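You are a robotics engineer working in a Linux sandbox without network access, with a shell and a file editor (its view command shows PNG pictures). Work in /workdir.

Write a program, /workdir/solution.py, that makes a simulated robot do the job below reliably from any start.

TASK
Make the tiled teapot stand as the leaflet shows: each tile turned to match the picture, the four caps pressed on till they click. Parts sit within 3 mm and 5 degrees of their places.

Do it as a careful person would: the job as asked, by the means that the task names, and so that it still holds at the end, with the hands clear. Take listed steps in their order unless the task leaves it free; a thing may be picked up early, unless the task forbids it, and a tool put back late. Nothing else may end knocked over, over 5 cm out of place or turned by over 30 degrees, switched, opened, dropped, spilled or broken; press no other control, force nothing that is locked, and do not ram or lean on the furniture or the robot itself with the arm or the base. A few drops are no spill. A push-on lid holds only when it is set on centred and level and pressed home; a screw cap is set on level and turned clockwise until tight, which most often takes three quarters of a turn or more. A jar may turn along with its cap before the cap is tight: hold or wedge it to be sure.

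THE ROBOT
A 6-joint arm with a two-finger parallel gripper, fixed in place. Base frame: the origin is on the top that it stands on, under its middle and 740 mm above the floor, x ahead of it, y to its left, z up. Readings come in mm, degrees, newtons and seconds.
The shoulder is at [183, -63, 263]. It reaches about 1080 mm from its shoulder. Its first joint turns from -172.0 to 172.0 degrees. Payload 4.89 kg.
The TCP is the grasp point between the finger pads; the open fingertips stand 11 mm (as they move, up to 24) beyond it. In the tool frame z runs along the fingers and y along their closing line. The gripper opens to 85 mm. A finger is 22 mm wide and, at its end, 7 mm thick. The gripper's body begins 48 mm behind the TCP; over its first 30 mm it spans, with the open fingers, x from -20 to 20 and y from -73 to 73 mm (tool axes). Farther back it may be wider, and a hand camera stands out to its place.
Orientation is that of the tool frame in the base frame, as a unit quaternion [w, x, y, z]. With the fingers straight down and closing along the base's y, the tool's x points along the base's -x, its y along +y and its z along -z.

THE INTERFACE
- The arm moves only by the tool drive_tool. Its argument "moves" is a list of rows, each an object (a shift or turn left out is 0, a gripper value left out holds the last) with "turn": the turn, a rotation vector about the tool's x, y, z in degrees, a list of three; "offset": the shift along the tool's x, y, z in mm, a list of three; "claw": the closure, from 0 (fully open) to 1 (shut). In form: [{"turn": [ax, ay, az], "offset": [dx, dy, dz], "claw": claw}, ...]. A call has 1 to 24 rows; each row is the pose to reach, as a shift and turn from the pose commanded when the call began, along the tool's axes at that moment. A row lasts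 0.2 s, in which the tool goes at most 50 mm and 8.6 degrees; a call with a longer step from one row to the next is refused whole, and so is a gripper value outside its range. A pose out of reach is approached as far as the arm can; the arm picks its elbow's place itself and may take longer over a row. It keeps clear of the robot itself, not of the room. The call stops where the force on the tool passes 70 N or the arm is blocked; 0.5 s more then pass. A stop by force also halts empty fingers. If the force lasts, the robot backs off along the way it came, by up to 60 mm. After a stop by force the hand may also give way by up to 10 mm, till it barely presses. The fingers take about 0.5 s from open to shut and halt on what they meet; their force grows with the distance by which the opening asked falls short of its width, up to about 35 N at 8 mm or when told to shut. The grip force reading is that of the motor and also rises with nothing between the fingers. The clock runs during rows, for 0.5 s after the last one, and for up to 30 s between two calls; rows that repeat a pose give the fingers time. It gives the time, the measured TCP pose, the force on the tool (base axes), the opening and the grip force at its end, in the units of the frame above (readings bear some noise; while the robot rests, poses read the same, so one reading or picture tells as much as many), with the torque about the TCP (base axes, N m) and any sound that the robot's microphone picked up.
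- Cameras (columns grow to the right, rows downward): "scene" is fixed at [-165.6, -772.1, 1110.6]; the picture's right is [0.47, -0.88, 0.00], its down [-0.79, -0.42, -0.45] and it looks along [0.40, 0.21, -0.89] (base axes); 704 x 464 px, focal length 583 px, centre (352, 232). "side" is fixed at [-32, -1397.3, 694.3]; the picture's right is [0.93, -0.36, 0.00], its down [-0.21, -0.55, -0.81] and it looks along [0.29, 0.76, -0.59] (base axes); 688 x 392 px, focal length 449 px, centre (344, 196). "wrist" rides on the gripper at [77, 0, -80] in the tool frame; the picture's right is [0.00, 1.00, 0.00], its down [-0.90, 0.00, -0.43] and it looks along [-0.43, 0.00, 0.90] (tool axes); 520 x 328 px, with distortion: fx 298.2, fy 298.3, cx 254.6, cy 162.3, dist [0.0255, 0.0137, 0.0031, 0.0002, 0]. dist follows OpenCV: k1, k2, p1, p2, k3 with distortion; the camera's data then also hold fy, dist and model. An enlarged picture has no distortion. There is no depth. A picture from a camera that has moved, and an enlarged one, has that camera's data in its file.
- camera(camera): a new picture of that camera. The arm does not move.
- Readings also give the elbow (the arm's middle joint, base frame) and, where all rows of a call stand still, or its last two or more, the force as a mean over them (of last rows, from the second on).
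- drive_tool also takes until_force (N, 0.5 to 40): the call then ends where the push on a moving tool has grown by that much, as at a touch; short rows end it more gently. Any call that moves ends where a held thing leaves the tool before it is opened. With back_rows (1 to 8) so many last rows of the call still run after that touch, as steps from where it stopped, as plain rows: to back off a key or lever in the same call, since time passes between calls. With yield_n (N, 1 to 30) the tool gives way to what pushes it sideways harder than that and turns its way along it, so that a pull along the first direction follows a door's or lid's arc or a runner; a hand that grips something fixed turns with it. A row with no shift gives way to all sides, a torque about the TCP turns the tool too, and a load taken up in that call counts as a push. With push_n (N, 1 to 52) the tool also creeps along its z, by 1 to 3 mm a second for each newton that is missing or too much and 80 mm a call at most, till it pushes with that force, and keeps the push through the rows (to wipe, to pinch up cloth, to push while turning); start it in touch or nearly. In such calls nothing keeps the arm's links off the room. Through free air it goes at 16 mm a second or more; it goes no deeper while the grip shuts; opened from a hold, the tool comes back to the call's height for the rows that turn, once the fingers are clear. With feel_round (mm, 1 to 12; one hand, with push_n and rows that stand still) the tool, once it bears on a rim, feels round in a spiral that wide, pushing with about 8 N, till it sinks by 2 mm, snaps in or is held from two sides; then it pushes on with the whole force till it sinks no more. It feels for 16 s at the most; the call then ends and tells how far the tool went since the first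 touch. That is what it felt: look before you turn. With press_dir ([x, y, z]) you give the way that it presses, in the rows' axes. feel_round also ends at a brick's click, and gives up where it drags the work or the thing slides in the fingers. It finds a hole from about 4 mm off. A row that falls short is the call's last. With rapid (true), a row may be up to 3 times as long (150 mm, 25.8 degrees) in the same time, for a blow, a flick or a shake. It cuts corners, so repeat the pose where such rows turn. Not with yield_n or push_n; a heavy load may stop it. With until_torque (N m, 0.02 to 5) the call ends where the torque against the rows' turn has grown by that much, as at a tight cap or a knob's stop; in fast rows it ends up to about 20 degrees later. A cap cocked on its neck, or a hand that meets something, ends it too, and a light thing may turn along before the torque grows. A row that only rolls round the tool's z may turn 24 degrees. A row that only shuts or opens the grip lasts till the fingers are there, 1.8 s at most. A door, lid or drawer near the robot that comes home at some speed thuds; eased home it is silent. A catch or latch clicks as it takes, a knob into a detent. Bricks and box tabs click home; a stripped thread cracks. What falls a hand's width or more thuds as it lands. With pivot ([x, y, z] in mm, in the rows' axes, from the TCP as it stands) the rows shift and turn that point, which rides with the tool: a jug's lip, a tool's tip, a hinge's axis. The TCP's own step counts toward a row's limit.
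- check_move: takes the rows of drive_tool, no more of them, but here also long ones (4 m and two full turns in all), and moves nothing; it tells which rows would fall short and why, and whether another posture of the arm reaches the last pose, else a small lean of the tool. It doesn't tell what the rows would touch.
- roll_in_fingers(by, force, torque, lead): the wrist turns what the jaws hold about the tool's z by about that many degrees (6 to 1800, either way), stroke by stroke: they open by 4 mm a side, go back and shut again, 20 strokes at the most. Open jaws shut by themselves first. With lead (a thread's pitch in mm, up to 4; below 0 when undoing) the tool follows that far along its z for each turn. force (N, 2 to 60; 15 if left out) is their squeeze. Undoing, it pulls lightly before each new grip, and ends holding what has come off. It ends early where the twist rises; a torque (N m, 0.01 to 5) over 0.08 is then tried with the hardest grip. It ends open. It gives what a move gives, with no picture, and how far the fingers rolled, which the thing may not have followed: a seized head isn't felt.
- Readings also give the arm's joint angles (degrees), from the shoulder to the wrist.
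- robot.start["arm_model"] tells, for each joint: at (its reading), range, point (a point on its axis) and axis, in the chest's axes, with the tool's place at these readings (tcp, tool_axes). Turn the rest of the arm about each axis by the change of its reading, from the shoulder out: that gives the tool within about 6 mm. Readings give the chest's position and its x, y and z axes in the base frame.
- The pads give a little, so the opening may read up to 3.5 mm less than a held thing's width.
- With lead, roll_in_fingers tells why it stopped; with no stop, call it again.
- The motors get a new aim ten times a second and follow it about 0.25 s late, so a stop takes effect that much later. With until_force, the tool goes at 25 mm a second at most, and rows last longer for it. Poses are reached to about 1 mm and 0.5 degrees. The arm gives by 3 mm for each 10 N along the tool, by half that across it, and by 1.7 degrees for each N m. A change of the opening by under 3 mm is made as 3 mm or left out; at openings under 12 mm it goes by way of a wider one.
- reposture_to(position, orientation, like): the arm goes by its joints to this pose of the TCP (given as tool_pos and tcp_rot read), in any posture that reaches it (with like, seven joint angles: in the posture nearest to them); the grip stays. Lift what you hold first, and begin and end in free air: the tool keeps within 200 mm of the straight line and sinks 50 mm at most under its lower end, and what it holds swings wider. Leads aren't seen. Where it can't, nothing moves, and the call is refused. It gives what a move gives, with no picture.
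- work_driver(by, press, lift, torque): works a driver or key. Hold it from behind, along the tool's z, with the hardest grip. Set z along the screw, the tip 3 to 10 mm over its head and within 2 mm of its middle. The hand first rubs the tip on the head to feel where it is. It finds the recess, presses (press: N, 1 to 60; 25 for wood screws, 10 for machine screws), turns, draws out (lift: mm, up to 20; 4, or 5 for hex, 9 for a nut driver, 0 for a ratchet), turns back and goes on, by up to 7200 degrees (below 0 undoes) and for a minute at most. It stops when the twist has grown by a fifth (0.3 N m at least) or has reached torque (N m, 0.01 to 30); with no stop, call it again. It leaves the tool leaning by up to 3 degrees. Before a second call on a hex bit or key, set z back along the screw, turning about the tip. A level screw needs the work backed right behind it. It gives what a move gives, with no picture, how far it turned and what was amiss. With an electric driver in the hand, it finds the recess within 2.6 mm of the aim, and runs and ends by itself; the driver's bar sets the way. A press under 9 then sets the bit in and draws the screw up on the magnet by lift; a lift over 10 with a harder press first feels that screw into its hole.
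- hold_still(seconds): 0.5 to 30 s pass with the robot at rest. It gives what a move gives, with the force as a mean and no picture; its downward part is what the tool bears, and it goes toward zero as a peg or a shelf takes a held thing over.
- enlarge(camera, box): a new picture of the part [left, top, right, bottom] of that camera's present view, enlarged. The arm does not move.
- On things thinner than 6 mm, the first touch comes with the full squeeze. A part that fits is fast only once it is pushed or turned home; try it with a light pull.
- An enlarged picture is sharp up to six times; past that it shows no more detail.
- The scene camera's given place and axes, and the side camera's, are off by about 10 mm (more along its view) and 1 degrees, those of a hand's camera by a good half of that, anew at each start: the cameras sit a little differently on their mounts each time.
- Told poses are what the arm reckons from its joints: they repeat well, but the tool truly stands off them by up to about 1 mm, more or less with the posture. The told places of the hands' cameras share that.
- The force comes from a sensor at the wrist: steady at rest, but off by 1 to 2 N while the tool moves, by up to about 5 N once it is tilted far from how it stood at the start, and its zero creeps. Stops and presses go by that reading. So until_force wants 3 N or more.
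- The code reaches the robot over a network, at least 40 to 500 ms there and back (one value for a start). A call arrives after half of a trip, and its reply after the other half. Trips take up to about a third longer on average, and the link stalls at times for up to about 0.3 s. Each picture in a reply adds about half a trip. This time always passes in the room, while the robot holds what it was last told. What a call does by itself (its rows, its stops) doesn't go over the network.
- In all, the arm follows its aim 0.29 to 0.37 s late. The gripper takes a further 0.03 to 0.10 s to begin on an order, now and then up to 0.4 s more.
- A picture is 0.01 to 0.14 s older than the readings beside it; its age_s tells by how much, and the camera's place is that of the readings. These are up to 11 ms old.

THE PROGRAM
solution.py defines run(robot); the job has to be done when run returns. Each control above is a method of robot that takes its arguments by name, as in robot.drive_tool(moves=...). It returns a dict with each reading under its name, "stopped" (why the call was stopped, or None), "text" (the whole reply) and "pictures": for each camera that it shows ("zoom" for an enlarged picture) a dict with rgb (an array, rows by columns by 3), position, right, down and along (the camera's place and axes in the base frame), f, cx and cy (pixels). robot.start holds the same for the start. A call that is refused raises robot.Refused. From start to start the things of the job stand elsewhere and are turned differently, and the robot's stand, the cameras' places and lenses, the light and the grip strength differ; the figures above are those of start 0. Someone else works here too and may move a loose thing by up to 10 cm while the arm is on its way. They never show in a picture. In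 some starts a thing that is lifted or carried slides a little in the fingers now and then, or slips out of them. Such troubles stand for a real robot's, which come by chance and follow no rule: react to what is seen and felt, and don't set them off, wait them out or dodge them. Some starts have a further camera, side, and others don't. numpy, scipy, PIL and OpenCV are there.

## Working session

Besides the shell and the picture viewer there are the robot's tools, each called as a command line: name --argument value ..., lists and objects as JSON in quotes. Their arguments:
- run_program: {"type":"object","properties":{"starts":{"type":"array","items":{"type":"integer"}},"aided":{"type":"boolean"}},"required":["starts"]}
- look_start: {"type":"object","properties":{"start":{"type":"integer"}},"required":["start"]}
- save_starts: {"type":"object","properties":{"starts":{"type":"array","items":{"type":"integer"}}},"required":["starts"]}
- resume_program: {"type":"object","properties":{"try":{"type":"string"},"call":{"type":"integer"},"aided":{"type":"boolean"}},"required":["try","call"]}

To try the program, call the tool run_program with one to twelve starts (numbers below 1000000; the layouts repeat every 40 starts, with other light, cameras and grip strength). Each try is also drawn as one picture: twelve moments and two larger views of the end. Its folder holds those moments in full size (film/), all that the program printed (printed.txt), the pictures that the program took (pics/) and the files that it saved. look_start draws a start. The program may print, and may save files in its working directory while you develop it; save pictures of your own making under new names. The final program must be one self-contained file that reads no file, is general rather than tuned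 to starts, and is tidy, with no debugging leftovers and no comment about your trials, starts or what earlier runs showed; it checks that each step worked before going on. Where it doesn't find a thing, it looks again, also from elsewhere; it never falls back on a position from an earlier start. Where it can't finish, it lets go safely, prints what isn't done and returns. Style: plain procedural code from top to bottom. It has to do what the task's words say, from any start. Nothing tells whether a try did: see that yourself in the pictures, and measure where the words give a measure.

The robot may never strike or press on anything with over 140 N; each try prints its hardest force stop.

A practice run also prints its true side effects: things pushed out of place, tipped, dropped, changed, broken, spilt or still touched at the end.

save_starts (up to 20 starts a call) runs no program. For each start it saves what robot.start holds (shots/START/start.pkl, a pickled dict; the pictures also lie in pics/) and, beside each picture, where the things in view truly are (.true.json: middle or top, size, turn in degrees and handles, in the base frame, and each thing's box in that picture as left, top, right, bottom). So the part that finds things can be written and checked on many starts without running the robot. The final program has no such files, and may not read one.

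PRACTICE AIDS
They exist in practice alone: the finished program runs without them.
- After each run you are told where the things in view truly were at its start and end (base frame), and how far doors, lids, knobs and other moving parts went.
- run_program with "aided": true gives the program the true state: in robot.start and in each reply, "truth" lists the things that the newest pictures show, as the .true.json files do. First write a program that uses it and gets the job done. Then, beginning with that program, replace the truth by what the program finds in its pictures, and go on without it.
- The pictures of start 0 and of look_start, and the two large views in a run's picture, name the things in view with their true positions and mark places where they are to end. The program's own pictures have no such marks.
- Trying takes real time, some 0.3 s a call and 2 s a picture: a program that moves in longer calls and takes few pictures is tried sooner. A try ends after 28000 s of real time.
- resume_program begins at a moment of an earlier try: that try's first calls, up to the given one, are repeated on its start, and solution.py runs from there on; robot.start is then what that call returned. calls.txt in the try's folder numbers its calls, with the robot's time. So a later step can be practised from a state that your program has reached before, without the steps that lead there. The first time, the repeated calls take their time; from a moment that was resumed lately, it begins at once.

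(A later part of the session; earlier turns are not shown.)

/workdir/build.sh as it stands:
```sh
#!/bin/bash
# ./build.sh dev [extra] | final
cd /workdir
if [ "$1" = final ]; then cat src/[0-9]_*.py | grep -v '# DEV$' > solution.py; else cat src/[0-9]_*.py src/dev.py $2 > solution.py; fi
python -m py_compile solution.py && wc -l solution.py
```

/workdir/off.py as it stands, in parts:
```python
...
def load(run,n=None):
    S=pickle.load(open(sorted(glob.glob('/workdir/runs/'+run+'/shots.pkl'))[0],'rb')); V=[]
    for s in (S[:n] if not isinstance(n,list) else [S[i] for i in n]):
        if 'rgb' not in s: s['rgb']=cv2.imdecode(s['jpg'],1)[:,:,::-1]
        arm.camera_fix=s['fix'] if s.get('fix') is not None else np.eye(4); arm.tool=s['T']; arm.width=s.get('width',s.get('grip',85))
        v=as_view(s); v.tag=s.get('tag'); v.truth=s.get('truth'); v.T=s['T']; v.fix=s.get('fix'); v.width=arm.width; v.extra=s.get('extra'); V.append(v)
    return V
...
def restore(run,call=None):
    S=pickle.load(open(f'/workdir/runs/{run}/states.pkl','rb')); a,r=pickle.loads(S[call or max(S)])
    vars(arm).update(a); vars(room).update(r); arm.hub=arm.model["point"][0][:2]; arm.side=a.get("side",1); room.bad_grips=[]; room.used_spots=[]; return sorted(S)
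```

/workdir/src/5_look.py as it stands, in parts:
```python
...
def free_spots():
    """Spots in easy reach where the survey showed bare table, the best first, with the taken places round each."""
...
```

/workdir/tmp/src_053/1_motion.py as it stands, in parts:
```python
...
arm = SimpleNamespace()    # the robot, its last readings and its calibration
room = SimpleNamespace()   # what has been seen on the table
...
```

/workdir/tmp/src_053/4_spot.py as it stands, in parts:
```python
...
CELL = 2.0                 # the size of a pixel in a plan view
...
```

```bash
cd /workdir && cat src/2_shapes.py src/3_vision.py src/4_spot.py src/dev.py
```

```text
# ---------------------------------------------------------------- what the things look like
# A part's frame has its origin in the part's middle and z up as it sits in the stand.
# A rail lies along x, its full-length half down. A tile's outer side is towards +x, +y.

GREEN, YELLOW, WHITE = (45, 115, 65), (215, 175, 40), (215, 215, 215)
RED, BLUE = (180, 70, 40), (35, 65, 150)
# Weights on log(red, green, blue) by which a material's edge makes a step of at least 1.
SLATE, BRASS, WOOD = (5, -14, 5), (3.3, 2.2, -5.5), (15, -9, -6)
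PAPER, CLAY, DARK = (7, -19, 14), (3, -3, 9), (-2, -2, -2)
TILE_HALF, TILE_THICK = 23.72, 13.0
TILE_RIM = TILE_HALF * np.array([(1, 1), (-1, 1), (-1, -1), (1, -1)])
CAP_HALF = 6.0
TILES = ("flower tile", "border tile", "corner tile")
PARTS = TILES + ("rail", "cap")


def disc(x, y, radius):
    """The outline of a circle."""
    angle = np.radians(np.arange(0, 360, 5))
    return np.c_[x + radius * np.cos(angle), y + radius * np.sin(angle)]


def petal(root, tip, half_width):
    """The outline of a painted petal or leaf."""
    t = np.linspace(0, 1, 25)
    way = np.subtract(tip, root)
    bulge = np.outer(half_width * np.abs(np.sin(np.pi * t ** 0.8)) ** 0.95, unit(way)[::-1] * (1, -1))
    spine = root + np.outer(t, way)
    return np.r_[spine + bulge, (spine - bulge)[-2:0:-1]]


def lifted(outline, z):
    return np.c_[outline, np.full(len(outline), z)]


def tile_pattern(kind):
    """The painted shapes of a tile as (colour, outline), the undermost first."""
    if kind == "flower tile":
        rays = disc(0, 0, 1)[::9]
        return ([(GREEN, TILE_RIM)] + [(YELLOW, petal(0.55 * ray, 21.67 * ray, 3.97)) for ray in rays[::2]]
                + [(WHITE, petal(0.2 * ray, 28.67 * ray, 4.11)) for ray in rays[1::2]]
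                + [(RED, disc(0, 0, 5.32))])
    if kind == "border tile":
        return ([(BLUE, TILE_RIM), (WHITE, disc(-47.9, 0, 58.65)), (YELLOW, disc(-47.9, 0, 54.3)),
                 (RED, petal((-20.6, 0), (1.38, 0), 3.87))]
                + [(GREEN, petal((-22.5, 0), (-4.2, y), 4.07)) for y in (-15.44, 15.44)]
                + [(WHITE, disc(17.81, y, 2.2)) for y in (-14.47, 0, 14.47)])
    return ([(BLUE, TILE_RIM), (WHITE, disc(-48.3, -48.3, 59.2)), (YELLOW, disc(-48.3, -48.3, 54.84))]
            + [(WHITE, petal((-4.7, -4.7), tip, 3.64)) for tip in ((17.6, 17.6), (15.17, -2), (-2, 15.17))]
            + [(RED, disc(-4.8, -4.8, 2.92))])


@lru_cache(None)
def tile_face(kind):
    """A tile's face in the middle of a white picture 64 mm wide, at 10 pixels to the mm."""
    face = np.full((640, 640, 3), WHITE, np.uint8)
    for colour, outline in tile_pattern(kind):
        cv2.fillPoly(face, [np.round(outline * 10 + 319.5).astype(np.int32)], colour)
    beside = np.abs(np.arange(640) - 319.5) > 10 * TILE_HALF
    face[beside] = face[:, beside] = WHITE
    return face.astype(np.float32)


def rounded_box(low, high, radius):
    """Points that span a box with rounded edges."""
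    ways = unit(np.array(list(product((-1, 0, 1), repeat=3)), float))
    return (box_corners(np.add(low, radius), np.subtract(high, radius))[:, None] + radius * ways).reshape(-1, 3)


@lru_cache(None)
def bodies(kind):
    """The convex pieces that a thing is made of, as (points, material)."""
    if kind == "leaflet":
        return [(apply(pose(ry=LEAFLET_LEAN), box_corners((0, -210, 0), (0, 210, 300))), PAPER)]
    if kind == "base":
        return [(rounded_box((-97, -97, 0), (97, 97, BASE_TOP), 0.8), SLATE)]
    if kind == "rail":
        return [(rounded_box((-91, -9, -7), (91, 9, 0), 0.6), WOOD),
                (rounded_box((-72.6, -9, -7), (72.6, 9, 7), 0.6), WOOD)]
    if kind == "cap":
        profile = ((7.6, -CAP_HALF), (7.95, -5.6), (7.95, 4.5), (7.5, 4.9), (4, 5.6), (0, CAP_HALF))
        return [(np.vstack([lifted(disc(0, 0, radius), z) for radius, z in profile]), BRASS)]
    half = np.array([TILE_HALF, TILE_HALF, TILE_THICK / 2])
    return [(box_corners(-half, half), None if kind in TILES else CLAY)]


@lru_cache(None)
def half_size(kind):
    return np.abs(shell(kind, np.eye(4))).max(0)


def shell(kind, T):
    """Points that span a thing at T."""
    return apply(T, np.vstack([points for points, _ in bodies(kind)]))


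def shifted(kind, A, B):
    """How far any point of a thing goes, at most, from one pose to another."""
    return length(shell(kind, A) - shell(kind, B)).max()


def walk_round(ring, spacing):
    """Evenly spaced points on a closed line, and the line's direction at each."""
    sides = np.roll(ring, -1, axis=0) - ring
    ends = np.cumsum(length(sides))
    walked = np.arange(spacing / 2, ends[-1], spacing)
    k = np.searchsorted(ends, walked)
    return ring[k] + sides[k] - unit(sides[k]) * (ends[k] - walked)[:, None], unit(sides[k])


@lru_cache(None)
def markings(kind):
    """Paint edges and hole rims on a part's flat faces: rows of point, direction, colour step."""
    rows = [np.zeros((0, 9))]
    for x, z in product((-PIN_AT, PIN_AT), (0, -7)) if kind == "rail" else ():
        points, ways = walk_round(lifted(disc(x, 0, 3.6), z)[::1 if z == 0 else -1], 0.7)
        rows.append(np.c_[points, ways, np.tile(DARK, (len(points), 1))])
    if kind == "face-down tile":
        points, ways = walk_round(lifted(TILE_RIM, TILE_THICK / 2), 1.5)
        rows.append(np.c_[points, ways, np.tile(CLAY, (len(points), 1))])
    for _, outline in tile_pattern(kind)[1:] if kind in TILES else ():
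        points, ways = walk_round(lifted(outline, TILE_THICK / 2), 1.5)
        inward = ways[:, 1::-1] * (-1, 1)
        probes = np.array([points[:, :2] + inward * step for step in (0.9, 0.25, -0.25, -0.9)])
        column, row = np.clip(probes * 10 + 320, 0, 639).astype(int).transpose(2, 0, 1)
        deep, inside, outside, far = np.log(tile_face(kind)[row, column])
        plain = (length(deep - inside) + length(far - outside) == 0) & (length(inside - outside) > 0)
        rows.append(np.c_[points, ways, 14 * unit(inside - outside)][plain])
    return np.vstack(rows)


def finger_bodies(width):
    """Boxes round the fingers and their links, in the tool frame."""
    side, tip = width / 2, tip_reach(width)
    pad = np.r_[box_corners((-12, side - 0.5, tip - 40), (12, side + 9, tip + 0.7)),
                box_corners((-13, side, tip - 40), (13, side + 17, tip - 30))]
    link = box_corners((-20, side - 3, -55), (20, side + 35, tip - 36))
    return [points * (1, sign, 1) for points in (pad, link) for sign in (-1, 1)]


# ---------------------------------------------------------------- pictures

def as_view(picture):
    """A picture of the hand camera with its lens, its told pose and the hand's state."""
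    axes = np.transpose([picture["right"], picture["down"], picture["along"]])
    view = SimpleNamespace(rgb=np.asarray(picture["rgb"], np.float32), focal=picture["f"],
                           centre=np.array([picture["cx"], picture["cy"]]) - 0.5,
                           told=pose(*picture["position"], *Rotation.from_matrix(axes).as_rotvec(degrees=True)))
    view.size = np.array(view.rgb.shape[1::-1])
    view.light = (view.rgb + 6) ** 2.2
    view.clear = np.pad(np.ones(view.size[::-1] - 4, np.uint8), 2)
    for points in finger_bodies(arm.width):
        hide(view, apply(arm.tool, points))
    return view


def camera_of(view):
    return view.told @ arm.camera_fix


def project(view, points, camera=None):
    """The pixels at which points are seen, and the pixels to the mm there."""
    local = apply(inv(camera_of(view) if camera is None else camera), points)
    scale = view.focal / np.maximum(local[..., 2], 5)
    return local[..., :2] * scale[..., None] + view.centre, scale


def hide(view, points):
    """Leaves what lies behind a convex body out of all that is measured in a view."""
    cv2.fillConvexPoly(view.clear, cv2.convexHull(project(view, points)[0].round().astype(np.int32)), 0)


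def sample(image, pixels):
    return cv2.remap(image, pixels.astype(np.float32), None, cv2.INTER_LINEAR, borderMode=cv2.BORDER_REPLICATE)


def take_view(points=None, margin=6.0, of_held=False):
    """A new picture from the hand camera, enlarged round the points if any are given."""
    lens = SimpleNamespace(**{**vars(arm.lens), "told": arm.tool @ arm.camera_mount})
    low, size = np.zeros(2), lens.size
    if points is not None:
        pixels, scale = project(lens, points)
        low = np.clip(pixels.min(0) - margin * scale.max(), 0, lens.size)
        high = np.clip(pixels.max(0) + margin * scale.max(), 0, lens.size)
        size = lens.size * max(1 / 6, *((high - low) / lens.size))
        low = np.clip((low + high - size) / 2, 0, lens.size - size)
    reply = arm.robot.enlarge(camera="wrist", box=[int(round(edge)) for edge in (*low, *(low + size))])
    dev_shot(reply)  # DEV
    view = as_view(reply["pictures"]["zoom"])
    arm.pictures += 1       # the camera's told place on the hand is averaged over all pictures
    arm.camera_mount = arm.camera_mount @ pose(*numbers(inv(lens.told) @ view.told) / arm.pictures)
    arm.tool = view.told @ inv(arm.camera_mount)
    if arm.held and not of_held:
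        half = half_size(arm.held.kind) + 2
        hide(view, apply(arm.tool @ arm.held.grip, box_corners(-half, half)))
    return view


# ---------------------------------------------------------------- measuring a pose by edges

def visible_edges(kind, T, view):
    """The edges that a view should show of a thing at T, in rows like those of markings."""
    eye = apply(inv(T), camera_of(view)[:3, 3])
    marks = markings(kind)
    rows = [marks[unit(eye - marks[:, :3])[:, 2] * np.where(marks[:, 2] < 0, -1, 1) > 0.3]]
    pieces = [(points[cv2.convexHull(project(view, apply(T, points))[0].astype(np.float32),
                                     clockwise=True, returnPoints=False).ravel()], material)
              for points, material in bodies(kind) if material is not None]
    for ring, material in pieces:
        points, ways = walk_round(ring, max(np.sqrt(length(np.ptp(ring, axis=0))) / 5, 2.5 * length(eye) / view.focal))
        outer = np.ones(len(points), bool)
        for other, other_material in pieces:
            if other_material is material and other is not ring:
                border = project(view, apply(T, other))[0].astype(np.float32)
                outer &= [cv2.pointPolygonTest(border, pixel, True) < 0.5
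                          for pixel in project(view, apply(T, points))[0]]
        rows.append(np.c_[points, ways, np.tile(material, (len(points), 1))][outer])
    return np.vstack(rows)


def find_edges(edges, T, view, reach):
    """Seeks these edges of a thing at T in a view, up to reach mm to either side."""
    points, ways, colours = np.split(edges, 3, axis=1)
    pixels, scale = project(view, apply(T, points))
    along = unit(project(view, apply(T, points + 0.1 * ways))[0] - pixels)
    outward = along[:, ::-1] * (-1, 1)
    step = max(0.5, reach * np.median(scale) / 14)
    offsets = step * np.arange(-20, 21)
    track = pixels[:, None] + offsets[:, None] * outward[:, None]
    soft = cv2.GaussianBlur(view.light, (0, 0), min(step + 0.3, 6))
    light = sum(sample(soft, track + 2 * k * step * along[:, None]) for k in range(-2, 3))

    shade = (np.log(light) * colours[:, None]).sum(2) / 2.2
    drop = -gaussian_filter1d(shade, 1.5, axis=1, order=1)
    clear = cv2.erode(sample(view.clear, track), np.ones((1, 9), np.uint8)) > 0
    peak = clear & (drop >= np.roll(drop, 1, axis=1)) & (drop >= np.roll(drop, -1, axis=1))
    nearness = np.exp(-(offsets / max(1.5, reach * np.median(scale))) ** 2)
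    best = (np.sqrt(np.maximum(drop, 0)) * peak * nearness)[:, 6:-6].argmax(1) + 6
    around = np.arange(len(best))[:, None], best[:, None] + np.arange(-6, 7)

    window = light[around]
    slope = np.maximum((np.diff(window, axis=1) * (window[:, -1:] - window[:, :1])).sum(2), 0).astype(float) ** 2
    shift = offsets[best] + step * slope @ np.arange(-5.5, 6) / (slope.sum(1) + 1e-9)
    seen = clear[:, 20]
    found = seen & peak[around][:, 6] & (shade[around][:, 0] - shade[around][:, -1] > 1)
    return SimpleNamespace(view=view, points=points[found], outward=outward[found], scale=scale[found],
                           pixels=(pixels + shift[:, None] * outward)[found], seen=seen.sum(), total=len(seen))


def edge_misses(edge_sets, T, change):
    """How far (mm) found edges lie off a thing at T, with T and the camera changed a little."""
    return np.concatenate([
        ((project(e.view, apply(T @ pose(*change[:6]), e.points), camera_of(e.view) @ pose(*change[6:]))[0]
          - e.pixels) * e.outward).sum(1) / e.scale for e in edge_sets])


def without_glare(view):
    """The view with white patches, where a cap mirrors a lamp, painted like brass."""
    white = np.uint8(cv2.GaussianBlur(view.rgb.min(2), (0, 0), 1) > 232)
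    glare = cv2.connectedComponents(np.pad(white, 1, constant_values=1))[1][1:-1, 1:-1, None] > 1
    return SimpleNamespace(**{**vars(view), "light": view.light * np.where(glare, np.float32((1, 1, 0.2)), 1)})


def without_yellow(view):
    """The view with the yellow middle of the stand's picture, against which wood does not show, painted grey."""
    middle = SimpleNamespace(**{**vars(view), "clear": np.ones_like(view.clear)})
    hide(middle, apply(room.base, lifted(disc(0, 0, 60), BASE_TOP + TILE_THICK)))
    yellow = (middle.clear == 0) & (cv2.GaussianBlur(np.log(view.rgb + 10), (0, 0), 0.7) @ (-2, 3, -1) > 0.25)
    rgb = np.where(yellow[..., None], view.rgb[..., 1:2], view.rgb)
    return SimpleNamespace(**{**vars(view), "rgb": rgb, "light": (rgb + 6) ** 2.2})


def measure(kind, T, views, reach, slack, camera_slack=(0,) * 6, fine=0.6):
    """Fits a thing, guessed to be within reach mm of T, to its edges in the views.

    slack is how far each shift and turn of T may be off. Returns the pose and the
    share of the thing's edges that are seen where they should be. With camera_slack
    it also corrects the camera's place on the hand.
    """
    if kind == "cap":
        views = [without_glare(view) for view in views]
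    if kind == "rail":
        views = [without_yellow(view) for view in views]
    change = np.zeros(12)
    slack = np.r_[slack, camera_slack]
    free = np.flatnonzero(slack)
    for stage in np.geomspace(reach, fine, 3 + int(1.5 * np.log2(reach / fine))):
        guess = T @ pose(*change[:6])
        edge_sets = [find_edges(edges, guess, view, stage) for view in views
                     if len(edges := visible_edges(kind, guess, view))]
        scale = np.concatenate([[]] + [e.scale for e in edge_sets])
        if len(scale) < 15:
            return T, 0.0
        blur = np.hypot(stage / 4, 0.3 / scale)
        misses = edge_misses(edge_sets, T, change)
        J = np.transpose([(edge_misses(edge_sets, T, change + 0.01 * way) - misses) / 0.01
                          for way in np.eye(12)[free]])
        for _ in range(6):
            weighted = J.T * 40 * len(views) / len(misses) / (blur ** 2 + misses ** 2)
            change[free] -= np.linalg.solve(weighted @ J + np.diag(slack[free] ** -2.0),
                                            weighted @ misses + change[free] / slack[free] ** 2)
            misses = edge_misses(edge_sets, T, change)
        arm.camera_fix = arm.camera_fix @ pose(*change[6:])
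        change[6:] = 0
    expected = sum(max(e.seen, 0.25 * e.total) for e in edge_sets)
    DEV.last = edge_sets, misses  # DEV
    return T @ pose(*change[:6]), np.sum(np.abs(misses) < np.hypot(fine / 2, 0.7 / scale)) / expected


# ---------------------------------------------------------------- spotting things

CELL = 2.0                 # the size of a pixel in a plan view


def plan_view(views, middle, radius, z):
    """The views laid onto the level plane at height z, as if seen from straight above."""
    steps = np.arange(-radius, radius + 1, CELL)
    places = np.dstack(np.meshgrid(middle[0] + steps, middle[1] + steps, z))
    rgb, weight = 0, 0
    for view in views:
        pixels = project(view, places)[0]
        steepness = unit(camera_of(view)[:3, 3] - places)[..., 2]
        share = sample(view.clear, pixels) * (steepness > 0.62) * steepness ** 12
        shrink = CELL * view.focal / (camera_of(view)[2, 3] - z)
        rgb = rgb + share[..., None] * sample(cv2.GaussianBlur(view.rgb, (0, 0), 0.35 * shrink), pixels)
        weight = weight + share
    rgb = (rgb / (weight[..., None] + 1e-9)).astype(np.float32)
    shades = np.where(weight[..., None] > 0, np.log(rgb + 10), np.nan).astype(np.float32)
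    return SimpleNamespace(places=places, rgb=rgb, shades=shades, known=weight > 0)


def outline_probes(kind):
    """Pairs of points just inside and outside a thing's outline."""
    if kind == "leaflet":
        return [((12, y), (-12, y)) for y in np.linspace(-200, 200, 21)]
    if kind == "cap":
        return [(3 * ray, 16 * ray) for ray in disc(0, 0, 1)[::6]]
    if kind == "rail":
        side = [((x, 3), (x, 17)) for x in np.linspace(-80, 80, 9)] + [((84, y), (99, y)) for y in (-3, 3)]
        return np.r_[side, np.negative(side)]
    inside, outside = (90, 106) if kind == "base" else (19, 33)
    side = [((inside, y), (outside, y)) for y in np.linspace(-0.89, 0.89, 6) * inside]
    return np.r_[side, np.flip(side, 2), np.negative(side), -np.flip(side, 2)]


def outline_scores(kind, plan):
    """For each heading, how well a thing's outline fits at each place of a plan view."""
    probes = outline_probes(kind)
    layer = cv2.GaussianBlur(plan.shades @ np.float32(bodies(kind)[0][1]), (3, 3), 1) / 2
    size, rim = len(layer), 110
    layer = np.pad(layer, rim, constant_values=np.nan)
    for yaw in range(0, {"leaflet": 360, "rail": 180, "cap": 1}.get(kind, 90), 3):
        cells = np.round(probes @ pose(rz=yaw)[:2, :2].T / CELL).astype(int) + rim
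        score = np.zeros((size, size), np.float32)
        for (x0, y0), (x1, y1) in cells:
            step = layer[y0:y0 + size, x0:x0 + size] - layer[y1:y1 + size, x1:x1 + size]
            score += cv2.patchNaNs(step, 0).clip(-1, 1)
        if kind == "leaflet":       # it faces the base
            behind, beside = np.moveaxis((plan.places - room.middle)[..., :2] @ pose(rz=yaw)[:2, :2], 2, 0)
            score *= (behind > 90) & (np.abs(beside) < 260)
        yield yaw, score / len(cells)


def pattern_scores(kind, plan):
    """For each heading, how well a tile's pattern matches at each place of a plan view."""
    cells = CELL * np.dstack(np.meshgrid(np.arange(-12, 13), np.arange(-12, 13)))
    inside = (length(cells) < 24.5).astype(np.float32)
    emphasis = np.eye(3, dtype=np.float32) - 0.17
    picture = plan.rgb @ emphasis
    spread = cv2.filter2D(picture ** 2, -1, inside) - cv2.filter2D(picture, -1, inside) ** 2 / inside.sum()
    spread = np.sqrt(spread.sum(2) + 12 ** 2 * inside.sum())
    whole = cv2.filter2D(plan.known.astype(np.float32), -1, inside) > 0.95 * inside.sum()
    face = cv2.GaussianBlur(tile_face(kind), (0, 0), 13) @ emphasis
    for yaw in range(0, 90 if kind == "flower tile" else 360, 9):
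        pattern = sample(face, cells @ pose(rz=yaw)[:2, :2] * 10 + 319.5)
        pattern = (pattern - pattern[inside > 0].mean(0)) * inside[..., None]
        match = cv2.matchTemplate(picture, pattern / np.linalg.norm(pattern), cv2.TM_CCORR)
        yield yaw, np.pad(match, 12) * whole / spread
    # A tile that mirrors a lamp shows as a white patch, and may be of any kind.
    white = np.float32(plan.rgb.min(2) > 0.85 * plan.rgb.max(2).clip(220))
    yield 0, np.minimum(1.3 * (cv2.filter2D(white, -1, inside) / inside.sum() - cv2.blur(white, (49, 49))), 0.8)


def covers(kind, T, places, margin):
    """Whether places lie within a margin of a thing at T, seen from above."""
    return (np.abs(apply(inv(pose(*T[:3, 3], rz=heading(T))), places)) < half_size(kind) + margin)[..., :2].all(-1)


def spot(kind, plan, least=0.55):
    """Rough poses of the things of a kind in a plan view, as (score, pose), the best first."""
    best, yaws = np.zeros((2, *plan.known.shape), np.float32)
    for yaw, score in (pattern_scores if kind in TILES else outline_scores)(kind, plan):
        score = cv2.GaussianBlur(score, (0, 0), 0.5 if kind in TILES else 1.2)
        yaws[score > best] = yaw
        best = np.maximum(best, score)
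    found = []
    while best.max() > least and len(found) < 12:
        cell = np.unravel_index(best.argmax(), best.shape)
        T = pose(*plan.places[cell], rz=yaws[cell])
        found.append((best[cell], T))
        best[covers(kind, T, plan.places, 8)] = 0
    return found
import pickle, time, os
DEV = SimpleNamespace(shots=[], t0=time.time(), tag="", truth=None, file=None if os.environ.get("OFFLINE") else open("log.txt", "w"))
def log(*a):
    np.set_printoptions(precision=2, suppress=True, linewidth=200)
    print("[%4.0f|%3d]" % (getattr(arm, "reply", {}).get("time_s", 0), len(DEV.shots)), *[round(float(x), 2) if isinstance(x, (float, np.floating)) else x for x in a], file=DEV.file, flush=True)
def dev_note(reply):
    known = ("time_s", "tool_pos", "tcp_rot", "ft_force", "wrist_torque", "grip_width", "grasp_force", "joint angles", "elbow", "joints allow", "chest ", "stops so far")
    extra = [l for l in reply["text"].split("\n") if not l.startswith(known) and "as much as was asked" not in l and "mean" not in l]
    if extra: log("   !!", " | ".join(extra)[:300])
def dev_shot(reply):
    p = dict(reply["pictures"]["zoom"]); p.pop("rgb"); p["jpg"] = cv2.imencode(".jpg", reply["pictures"]["zoom"]["rgb"][:, :, ::-1], [cv2.IMWRITE_JPEG_QUALITY, 95, cv2.IMWRITE_JPEG_SAMPLING_FACTOR, cv2.IMWRITE_JPEG_SAMPLING_FACTOR_444])[1]
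    p.update(T=arm.tool, aim=arm.aim, width=arm.width, tag=DEV.tag, truth=reply.get("truth"), fix=getattr(arm, "camera_fix", None), gains=getattr(room, "gains", None)); DEV.shots.append(p)
def dev_save():
    pickle.dump(DEV.shots, open("shots.pkl", "wb"))
def dev_truth(kind, T):
    tr = [t for t in (DEV.shots[-1].get("truth") or []) if kind in t["name"]] if DEV.shots else []
    if not tr: return ""
    t = min(tr, key=lambda t: length(t["centre"] - T[:3, 3]))
    return "| truth off %s yaw %s tilt %s" % (np.round(T[:3, 3] - t["centre"], 1), t.get("yaw"), t.get("tilt"))
def dev_mark(kind, T):
    if DEV.shots: DEV.shots[-1]["extra"] = (kind, T)
class DevRobot:
    def __init__(self, robot): self.robot, self.calls = robot, 0
    def __getattr__(self, name):
        thing = getattr(self.robot, name)
        if name in ("start", "Refused"): return thing
        def call(**kw):
            self.calls += 1
            return thing(**kw)
        return call
def dev_state():
    a = {k: v for k, v in vars(arm).items() if k not in ("robot", "reply", "lens")}
    a["lens"] = SimpleNamespace(**{k: v for k, v in vars(arm.lens).items() if k not in ("rgb", "light", "clear")})
    r = {k: v for k, v in vars(room).items() if k != "plan"}
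    if not os.path.exists("plan.pkl"): pickle.dump(room.plan, open("plan.pkl", "wb"))
    DEV.states[arm.robot.calls] = pickle.dumps((a, r)); pickle.dump(DEV.states, open("states.pkl", "wb"))
    return "call %d" % arm.robot.calls
DEV.states = {}
def dev_resume(robot, run, call):
    a, r = pickle.loads(pickle.load(open(f"/workdir/runs/{run}/states.pkl", "rb"))[call])
    vars(arm).update(a); vars(room).update(r); room.bad_grips = []; room.used_spots = []; room.plan = pickle.load(open(f"/workdir/runs/{run}/plan.pkl", "rb"))
    arm.robot = DevRobot(robot); arm.robot.calls = call; note(arm.robot.hold_still(seconds=0.5))
def tip_height(): return arm.tool[2, 3] - tip_reach(0)
DEV.resume = None
def dev_begin(robot):
    if DEV.resume: dev_resume(robot.robot, *DEV.resume)
_begin = begin
def begin(robot):
    if DEV.resume:
        robot = SimpleNamespace(start=pickle.load(open("/workdir/shots/0/start.pkl", "rb")))
    _begin(robot)
```

```bash
cd /workdir && ls; cat ends.py; ls runs 2>/dev/null | tail -12; ls -d */054* 2>/dev/null
```

```text
__pycache__
ba.py
ba2.py
build.sh
ed.py
ends.py
fake.py
lg
lib0.py
lint.py
mont.py
off.py
pics
rect.py
runs
shotmont.py
shots
show.py
solution.py
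src
start0
survey.py
t1.py
t10.py
t11.py
t12.py
t13.py
t14.py
t15.py
t16.py
t17.py
t18.py
t19.py
t20.py
t21.py
t22.py
t5.py
t6.py
t7.py
t8.py
t9.py
tilefit.py
tmp
import sys,glob,cv2,numpy as np,pickle
ims=[]
for r in sys.argv[1:]:
    d=glob.glob(f'runs/{r}')[0]
    P=sorted(glob.glob(d+'/pics/*zoom*.png'),key=lambda p:int(p.split('/')[-1].split('_')[0]))
    try: im=cv2.imdecode(pickle.load(open(d+'/shots.pkl','rb'))[-1]['jpg'],1)
    except Exception: im=cv2.imread(P[-1]); print(r,len(P),P[-1])
    im=cv2.resize(im,(520,328)); cv2.putText(im,r,(5,18),0,0.6,(0,0,255),2); ims.append(im)
while len(ims)%3: ims.append(ims[0]*0)
cv2.imwrite('tmp/a.png',np.vstack([np.hstack(ims[i:i+3]) for i in range(0,len(ims),3)]))
052_start64
053_start69
054_start160
054_start162
054_start164
054_start165
054_start167
054_start169
054_start170
054_start171
054_start175
054_start177
runs/054_start160
runs/054_start162
runs/054_start164
runs/054_start165
runs/054_start167
runs/054_start169
runs/054_start170
runs/054_start171
runs/054_start175
runs/054_start177
```

```bash
cd /workdir && python ends.py 054_start164 054_start165 054_start167 054_start175 054_start169 054_start177
```

```text
(no output)
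```

View /workdir/tmp/a.png

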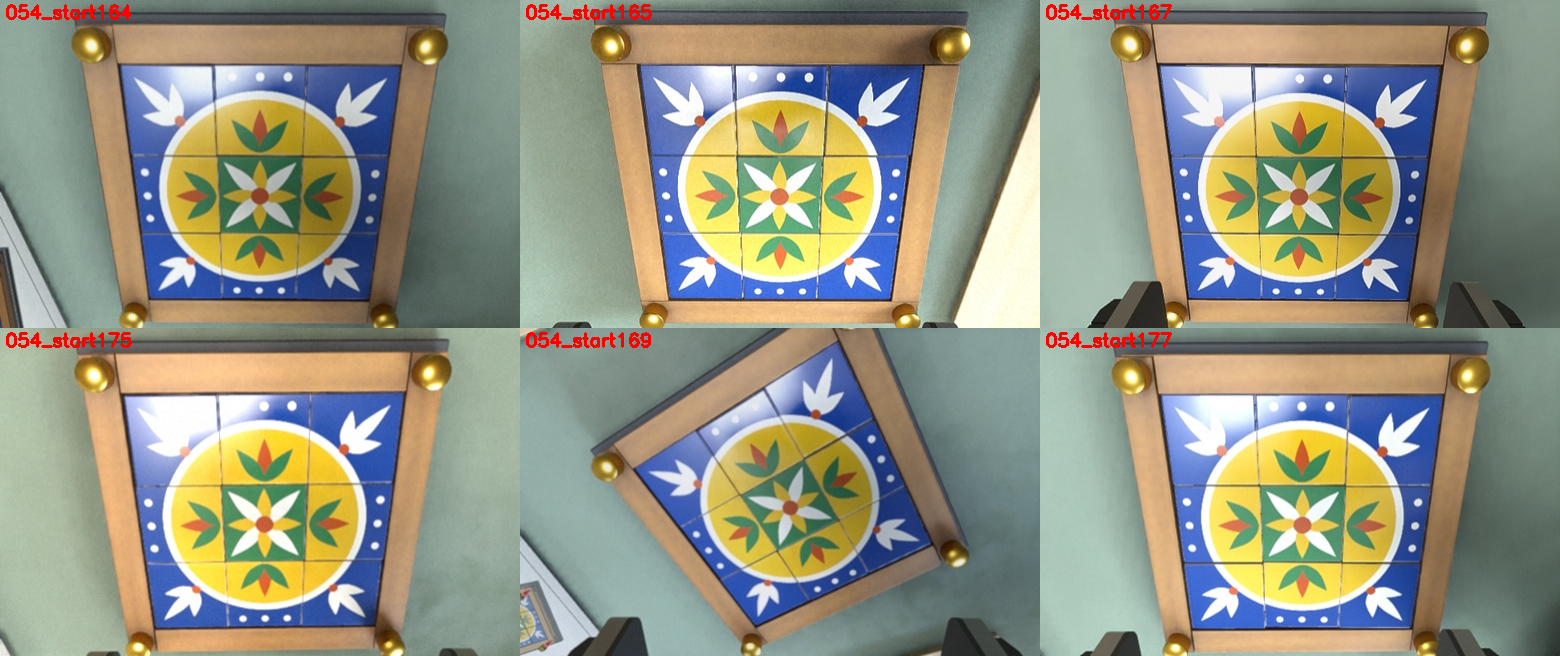

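```bash
cd /workdir && cat off.py | head -50; grep -n "free spot" runs/054_start162/log.txt | head -20; grep -c "free spot" runs/054_*/log.txt; grep -n "thud\|left the\|leaves" runs/054_*/log.txt | cut -c1-220 | head -60
```

```text
"""offline helpers"""
import os,glob,pickle,sys,time
os.environ["OFFLINE"]="1"
for f in sorted(glob.glob('/workdir/src/[0-9]_*.py'))+['/workdir/src/dev.py']: exec(compile(open(f).read(),f,'exec'),globals())
from mont import mont
np.set_printoptions(precision=2,suppress=True,linewidth=200)
arm.clicks=0; arm.camera_fix=np.eye(4); room.leaflet=None
def load(run,n=None):
    S=pickle.load(open(sorted(glob.glob('/workdir/runs/'+run+'/shots.pkl'))[0],'rb')); V=[]
    for s in (S[:n] if not isinstance(n,list) else [S[i] for i in n]):
        if 'rgb' not in s: s['rgb']=cv2.imdecode(s['jpg'],1)[:,:,::-1]
        arm.camera_fix=s['fix'] if s.get('fix') is not None else np.eye(4); arm.tool=s['T']; arm.width=s.get('width',s.get('grip',85))
        v=as_view(s); v.tag=s.get('tag'); v.truth=s.get('truth'); v.T=s['T']; v.fix=s.get('fix'); v.width=arm.width; v.extra=s.get('extra'); V.append(v)
    return V
def bgr(v,shade=True):
    im=v.rgb[:,:,::-1].astype(np.uint8).copy()
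    if shade:
        c,_=cv2.findContours(v.clear,cv2.RETR_LIST,cv2.CHAIN_APPROX_SIMPLE); cv2.drawContours(im,c,-1,(255,255,0),1)
    return im
def draw(im,kind,T,v,col=(255,0,255),found=False):
    e=visible_edges(kind,T,v)
    for p in project(v,apply(T,e[:,:3]))[0]:
        if 0<=p[0]<im.shape[1]-1 and 0<=p[1]<im.shape[0]-1: im[int(round(p[1])),int(round(p[0]))]=col
    if found:
        E=find_edges(e,T,v,0.6); m=edge_misses([E],T,np.zeros(12))
        for p,n,r in zip(E.pixels,E.outward,m): cv2.line(im,tuple(p.round().astype(int)),tuple((p-n*np.clip(r,-.6,.6)*40).round().astype(int)),(0,0,255) if abs(r)>.3 else (0,255,0),1)
    return im
def truepose(t):
    k=t['name']; k={'frame rail':'rail','corner cap':'cap','slate base':'base'}.get(k,k)
    y=t.get('yaw',0)-{'border tile':90,'corner tile':180}.get(k,0); c=list(t['centre'])
    if k=='base': c[2]=0
    return k,pose(*c,rz=y)@pose(rx=180 if t['tilt']>150 else 0)
def restore(run,call=None):
    S=pickle.load(open(f'/workdir/runs/{run}/states.pkl','rb')); a,r=pickle.loads(S[call or max(S)])
    vars(arm).update(a); vars(room).update(r); arm.hub=arm.model["point"][0][:2]; arm.side=a.get("side",1); room.bad_grips=[]; room.used_spots=[]; return sorted(S)
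29:[ 224| 42] free spot [ 118.08 -540.53    0.  ] 0.16 0.1 0.16
76:[ 382| 69] free spot [ 118.08 -540.53    0.  ] 0.16 0.11 0.16
106:[ 490| 86] free spot [ 118.08 -540.53    0.  ] 0.16 0.1 0.16
353:[1331|201] free spot [ 118.08 -540.53    0.  ] 0.16 0.09 0.15
runs/054_start160/log.txt:4
runs/054_start162/log.txt:4
runs/054_start164/log.txt:2
runs/054_start165/log.txt:2
runs/054_start167/log.txt:5
runs/054_start169/log.txt:6
runs/054_start170/log.txt:4
runs/054_start171/log.txt:5
runs/054_start175/log.txt:6
runs/054_start177/log.txt:3
runs/054_start162/log.txt:38:[ 259| 47]    !! stopped in row 6: the held thing left the tool; the commanded pose is now the measured one
runs/054_start162/log.txt:39:[ 259| 47] TROUBLE the arm stopped on its way: stopped in row 6: the held thing left the tool; the commanded pose is now the measured one
runs/054_start162/log.txt:84:[ 410| 73]    !! stopped in row 11: the held thing left the tool; the commanded pose is now the measured one
runs/054_start162/log.txt:85:[ 410| 73] TROUBLE the arm did not get there: stopped in row 11: the held thing left the tool; the commanded pose is now the measured one
runs/054_start162/log.txt:164:[ 690|119]    !! stopped in row 8: the held thing left the tool; the commanded pose is now the measured one
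runs/054_start162/log.txt:165:[ 690|119] TROUBLE the arm did not get there: stopped in row 8: the held thing left the tool; the commanded pose is now the measured one
runs/054_start162/log.txt:259:[ 985|165]    !! stopped in row 9: the held thing left the tool; the commanded pose is now the measured one
runs/054_start162/log.txt:260:[ 985|165] TROUBLE the arm did not get there: stopped in row 9: the held thing left the tool; the commanded pose is now the measured one
runs/054_start162/log.txt:384:[1436|216]    !! stopped in row 6: the held thing left the tool; the commanded pose is now the measured one
runs/054_start162/log.txt:385:[1436|216] TROUBLE the arm stopped on its way: stopped in row 6: the held thing left the tool; the commanded pose is now the measured one
runs/054_start162/log.txt:386:[1438|216]    !! heard: thud, thud
runs/054_start167/log.txt:181:[ 908|115]    !! stopped in row 11: the held thing left the tool; the commanded pose is now the measured one
runs/054_start167/log.txt:182:[ 908|115] TROUBLE the arm did not get there: stopped in row 11: the held thing left the tool; the commanded pose is now the measured one
runs/054_start167/log.txt:225:[1104|143]    !! stopped in row 9: the held thing left the tool; the commanded pose is now the measured one
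runs/054_start167/log.txt:226:[1104|143] TROUBLE the arm did not get there: stopped in row 9: the held thing left the tool; the commanded pose is now the measured one
runs/054_start169/log.txt:122:[ 646| 95]    !! stopped in row 7: the held thing left the tool; the commanded pose is now the measured one
runs/054_start169/log.txt:123:[ 646| 95] TROUBLE the arm stopped on its way: stopped in row 7: the held thing left the tool; the commanded pose is now the measured one
runs/054_start169/log.txt:169:[ 792|118]    !! stopped in row 9: the held thing left the tool; the commanded pose is now the measured one
runs/054_start169/log.txt:170:[ 792|118] TROUBLE the arm did not get there: stopped in row 9: the held thing left the tool; the commanded pose is now the measured one
runs/054_start170/log.txt:75:[ 388| 64]    !! stopped in row 9: the held thing left the tool; the commanded pose is now the measured one
runs/054_start170/log.txt:76:[ 388| 64] TROUBLE the arm did not get there: stopped in row 9: the held thing left the tool; the commanded pose is now the measured one
runs/054_start170/log.txt:93:[ 447| 74]    !! stopped in row 7: the held thing left the tool; the commanded pose is now the measured one
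runs/054_start170/log.txt:94:[ 447| 74] TROUBLE the arm did not get there: stopped in row 7: the held thing left the tool; the commanded pose is now the measured one
runs/054_start170/log.txt:239:[ 986|159]    !! stopped in row 11: the held thing left the tool; the commanded pose is now the measured one
runs/054_start170/log.txt:240:[ 986|159] TROUBLE the arm did not get there: stopped in row 11: the held thing left the tool; the commanded pose is now the measured one
runs/054_start171/log.txt:241:[1145|191]    !! stopped in row 6: the held thing left the tool; the commanded pose is now the measured one
runs/054_start171/log.txt:242:[1145|191] TROUBLE the arm did not get there: stopped in row 6: the held thing left the tool; the commanded pose is now the measured one
runs/054_start175/log.txt:109:[ 562| 84]    !! stopped in row 11: the held thing left the tool; the commanded pose is now the measured one
runs/054_start175/log.txt:110:[ 562| 84] TROUBLE the arm did not get there: stopped in row 11: the held thing left the tool; the commanded pose is now the measured one
runs/054_start175/log.txt:363:[1498|216]    !! stopped in row 4: the held thing left the tool; the commanded pose is now the measured one
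runs/054_start175/log.txt:364:[1498|216] TROUBLE the arm stopped on its way: stopped in row 4: the held thing left the tool; the commanded pose is now the measured one
runs/054_start177/log.txt:88:[ 283| 42]    !! stopped in row 10: the held thing left the tool; the commanded pose is now the measured one
runs/054_start177/log.txt:89:[ 283| 42] TROUBLE the arm did not get there: stopped in row 10: the held thing left the tool; the commanded pose is now the measured one
runs/054_start177/log.txt:138:[ 436| 69]    !! stopped in row 7: the held thing left the tool; the commanded pose is now the measured one
runs/054_start177/log.txt:139:[ 436| 69] TROUBLE the arm stopped on its way: stopped in row 7: the held thing left the tool; the commanded pose is now the measured one
runs/054_start177/log.txt:189:[ 607| 98]    !! stopped in row 6: the held thing left the tool; the commanded pose is now the measured one
runs/054_start177/log.txt:190:[ 607| 98] TROUBLE the arm stopped on its way: stopped in row 6: the held thing left the tool; the commanded pose is now the measured one
runs/054_start177/log.txt:812:[2398|530]    !! stopped in row 4: the held thing left the tool; the commanded pose is now the measured one
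runs/054_start177/log.txt:813:[2398|530] TROUBLE the arm stopped on its way: stopped in row 4: the held thing left the tool; the commanded pose is now the measured one
runs/054_start177/log.txt:958:[2989|619]    !! stopped in row 10: the held thing left the tool; the commanded pose is now the measured one
runs/054_start177/log.txt:959:[2989|619] TROUBLE the arm did not get there: stopped in row 10: the held thing left the tool; the commanded pose is now the measured one
runs/054_start177/log.txt:1047:[3301|661]    !! stopped in row 7: the held thing left the tool; the commanded pose is now the measured one
runs/054_start177/log.txt:1048:[3301|661] TROUBLE the arm stopped on its way: stopped in row 7: the held thing left the tool; the commanded pose is now the measured one
```

```bash
cd /workdir && cat > tmp/fs.py <<'E'
import sys; sys.path.insert(0,'/workdir')
from off import *
ims=[]
for run in sys.argv[1:]:
    restore(run); room.plan=pickle.load(open(f'/workdir/runs/{run}/plan.pkl','rb')); arm.held=None; arm.side=1
    im=np.clip(room.plan.rgb[:,:,::-1],0,255).astype(np.uint8).copy()
    o=room.plan.places[0,0]
    for k,(m,t) in enumerate(free_spots()):
        p=((m-o)[:2]/CELL).astype(int); cv2.putText(im,str(k),(int(p[0])-5,int(p[1])+5),0,0.5,(0,0,255),2)
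        if k>6: break
    p=((np.r_[arm.hub,0]-o)[:2]/CELL).astype(int); cv2.circle(im,(int(p[0]),int(p[1])),5,(255,0,0),-1)
    cv2.putText(im,run,(5,18),0,0.6,(0,0,255),2)
    ims.append(cv2.resize(im,(400,400),interpolation=cv2.INTER_AREA))
while len(ims)%4: ims.append(ims[0]*0)
cv2.imwrite('/workdir/tmp/a.png',np.vstack([np.hstack(ims[i:i+4]) for i in range(0,len(ims),4)]))
E
python tmp/fs.py $(ls runs | grep 054_)
```

```text
(no output)
```

View /workdir/tmp/a.png

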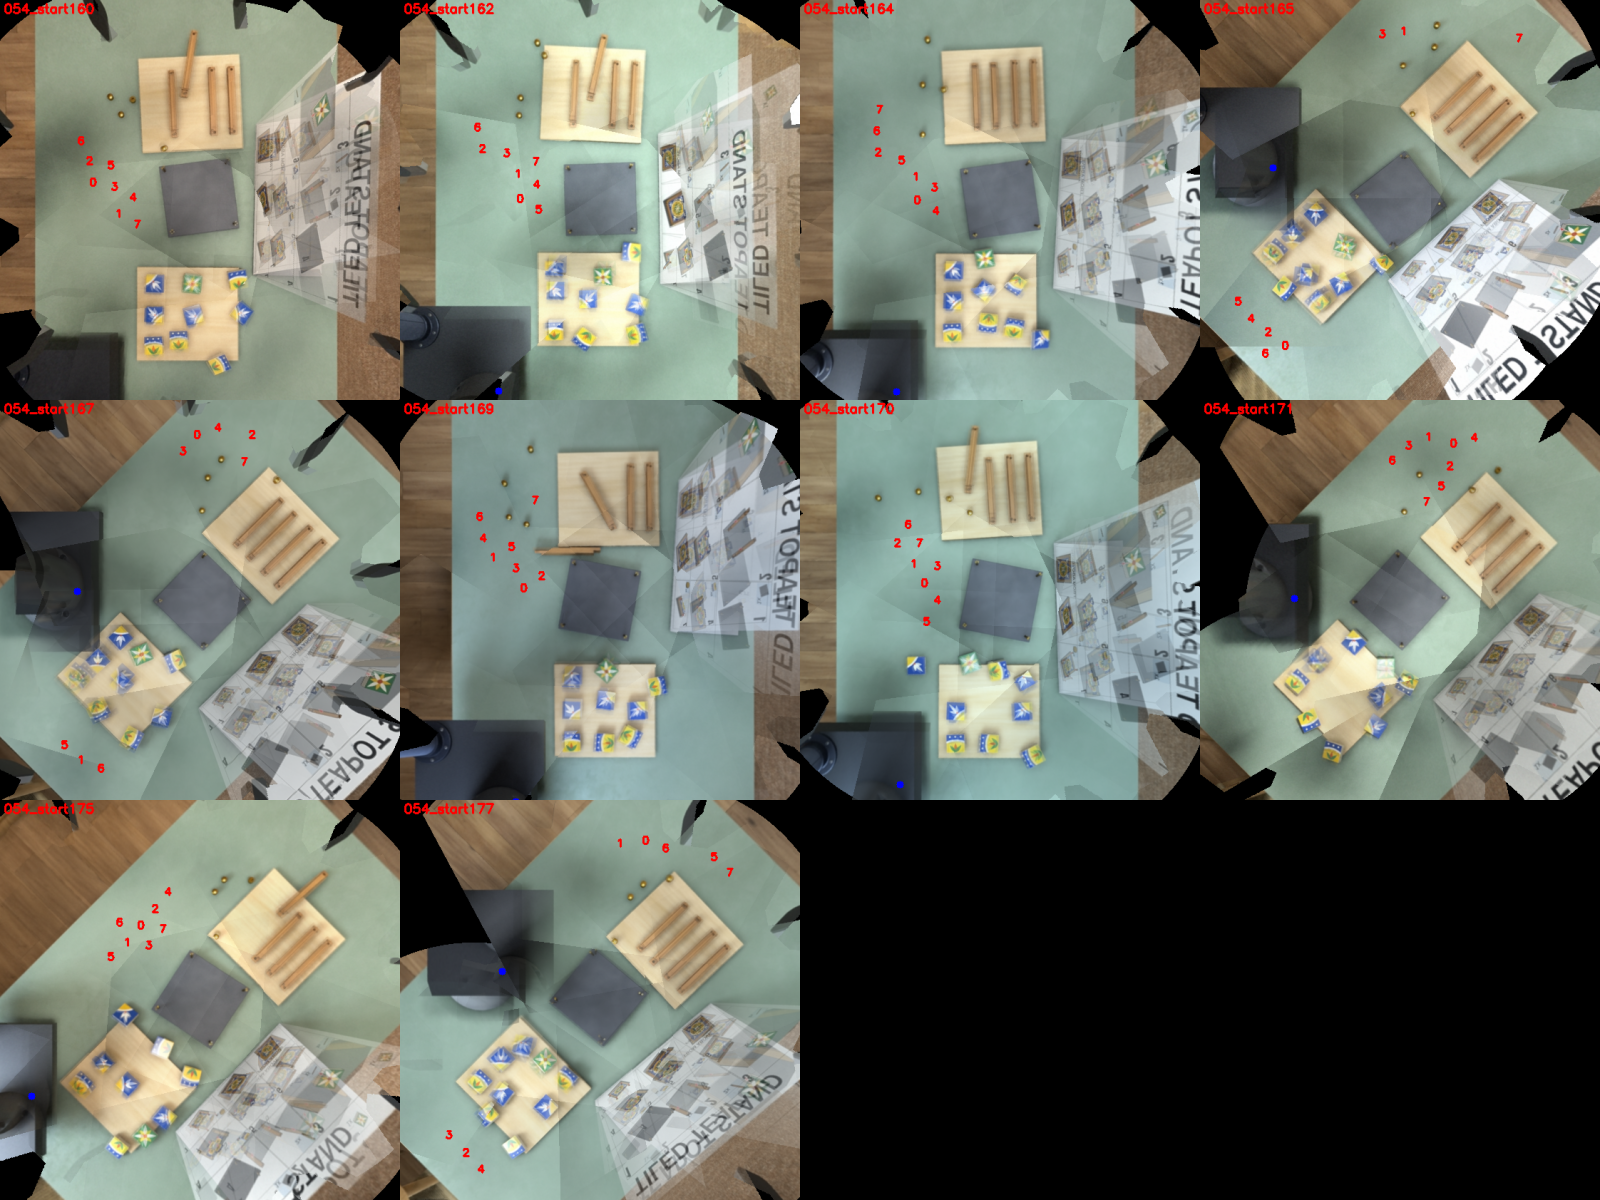

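```bash
cd /workdir && cp -r src tmp/src_055 && ./build.sh final && python lint.py; awk 'length>120' solution.py; grep -n "DEV\|dev_\|log(\|pickle\|open(\|truth" solution.py | grep -v "np.log"; python -c "import pyflakes" 2>&1; cat lint.py | head -40
```

```text
1842 solution.py
[]
['arm.adrift', 'arm.aim', 'arm.angles', 'arm.camera_fix', 'arm.camera_mount', 'arm.chest', 'arm.clicks', 'arm.held', 'arm.hub', 'arm.lens', 'arm.model', 'arm.pictures', 'arm.reply', 'arm.robot', 'arm.side', 'arm.tool', 'arm.width', 'room.bad_grips', 'room.base', 'room.hints', 'room.known', 'room.leaflet', 'room.middle', 'room.places', 'room.plan', 'room.surveys', 'room.turned_up', 'room.used_spots']
["# Weights on log(red, green, blue) by which a material's edge makes a step of at least 1."]
458:# Weights on log(red, green, blue) by which a material's edge makes a step of at least 1.
Traceback (most recent call last):
  File "<string>", line 1, in <module>
    import pyflakes
ModuleNotFoundError: No module named 'pyflakes'
import ast,collections,re,builtins
src=open('solution.py').read(); tree=ast.parse(src)
loads=collections.Counter(n.id for n in ast.walk(tree) if isinstance(n,ast.Name) and isinstance(n.ctx,ast.Load))
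top=set()
for n in tree.body:
    names=[n.name] if isinstance(n,(ast.FunctionDef,ast.ClassDef)) else [a.asname or a.name for a in n.names] if isinstance(n,(ast.Import,ast.ImportFrom)) else [m.id for m in ast.walk(n) if isinstance(m,ast.Name) and isinstance(m.ctx,ast.Store)]
    top|=set(names)
    for x in names:
        if not loads[x] and x!='run': print('unused',x)
for f in tree.body:
    if isinstance(f,ast.FunctionDef):
        st={m.id for m in ast.walk(f) if isinstance(m,ast.Name) and isinstance(m.ctx,ast.Store)}|{a.arg for a in ast.walk(f) if isinstance(a,ast.arg)}|{g.name for g in ast.walk(f) if isinstance(g,ast.FunctionDef) and g is not f}|{h.name for h in ast.walk(f) if isinstance(h,ast.ExceptHandler) and h.name}
        ld={m.id for m in ast.walk(f) if isinstance(m,ast.Name) and isinstance(m.ctx,ast.Load)}
        for x in st-ld-{'_'}: print('unused local',f.name,x)
        for x in ld-st-top-set(dir(builtins)): print('undefined',f.name,x)
        for x in st&top: print('shadows',f.name,x)
        if not ast.get_docstring(f) and f.end_lineno-f.lineno>1: print('no doc',f.name)
at=collections.defaultdict(set)
for n in ast.walk(tree):
    if isinstance(n,ast.Attribute) and isinstance(n.value,ast.Name) and n.value.id in('arm','room'): at[n.value.id+'.'+n.attr].add(type(n.ctx).__name__)
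print([k for k,v in at.items() if len(v)<2]); print(sorted(at))
print(re.findall(r'.*(?:DEV|log\(|dev_|truth).*',src.replace('np.log(','')))
```

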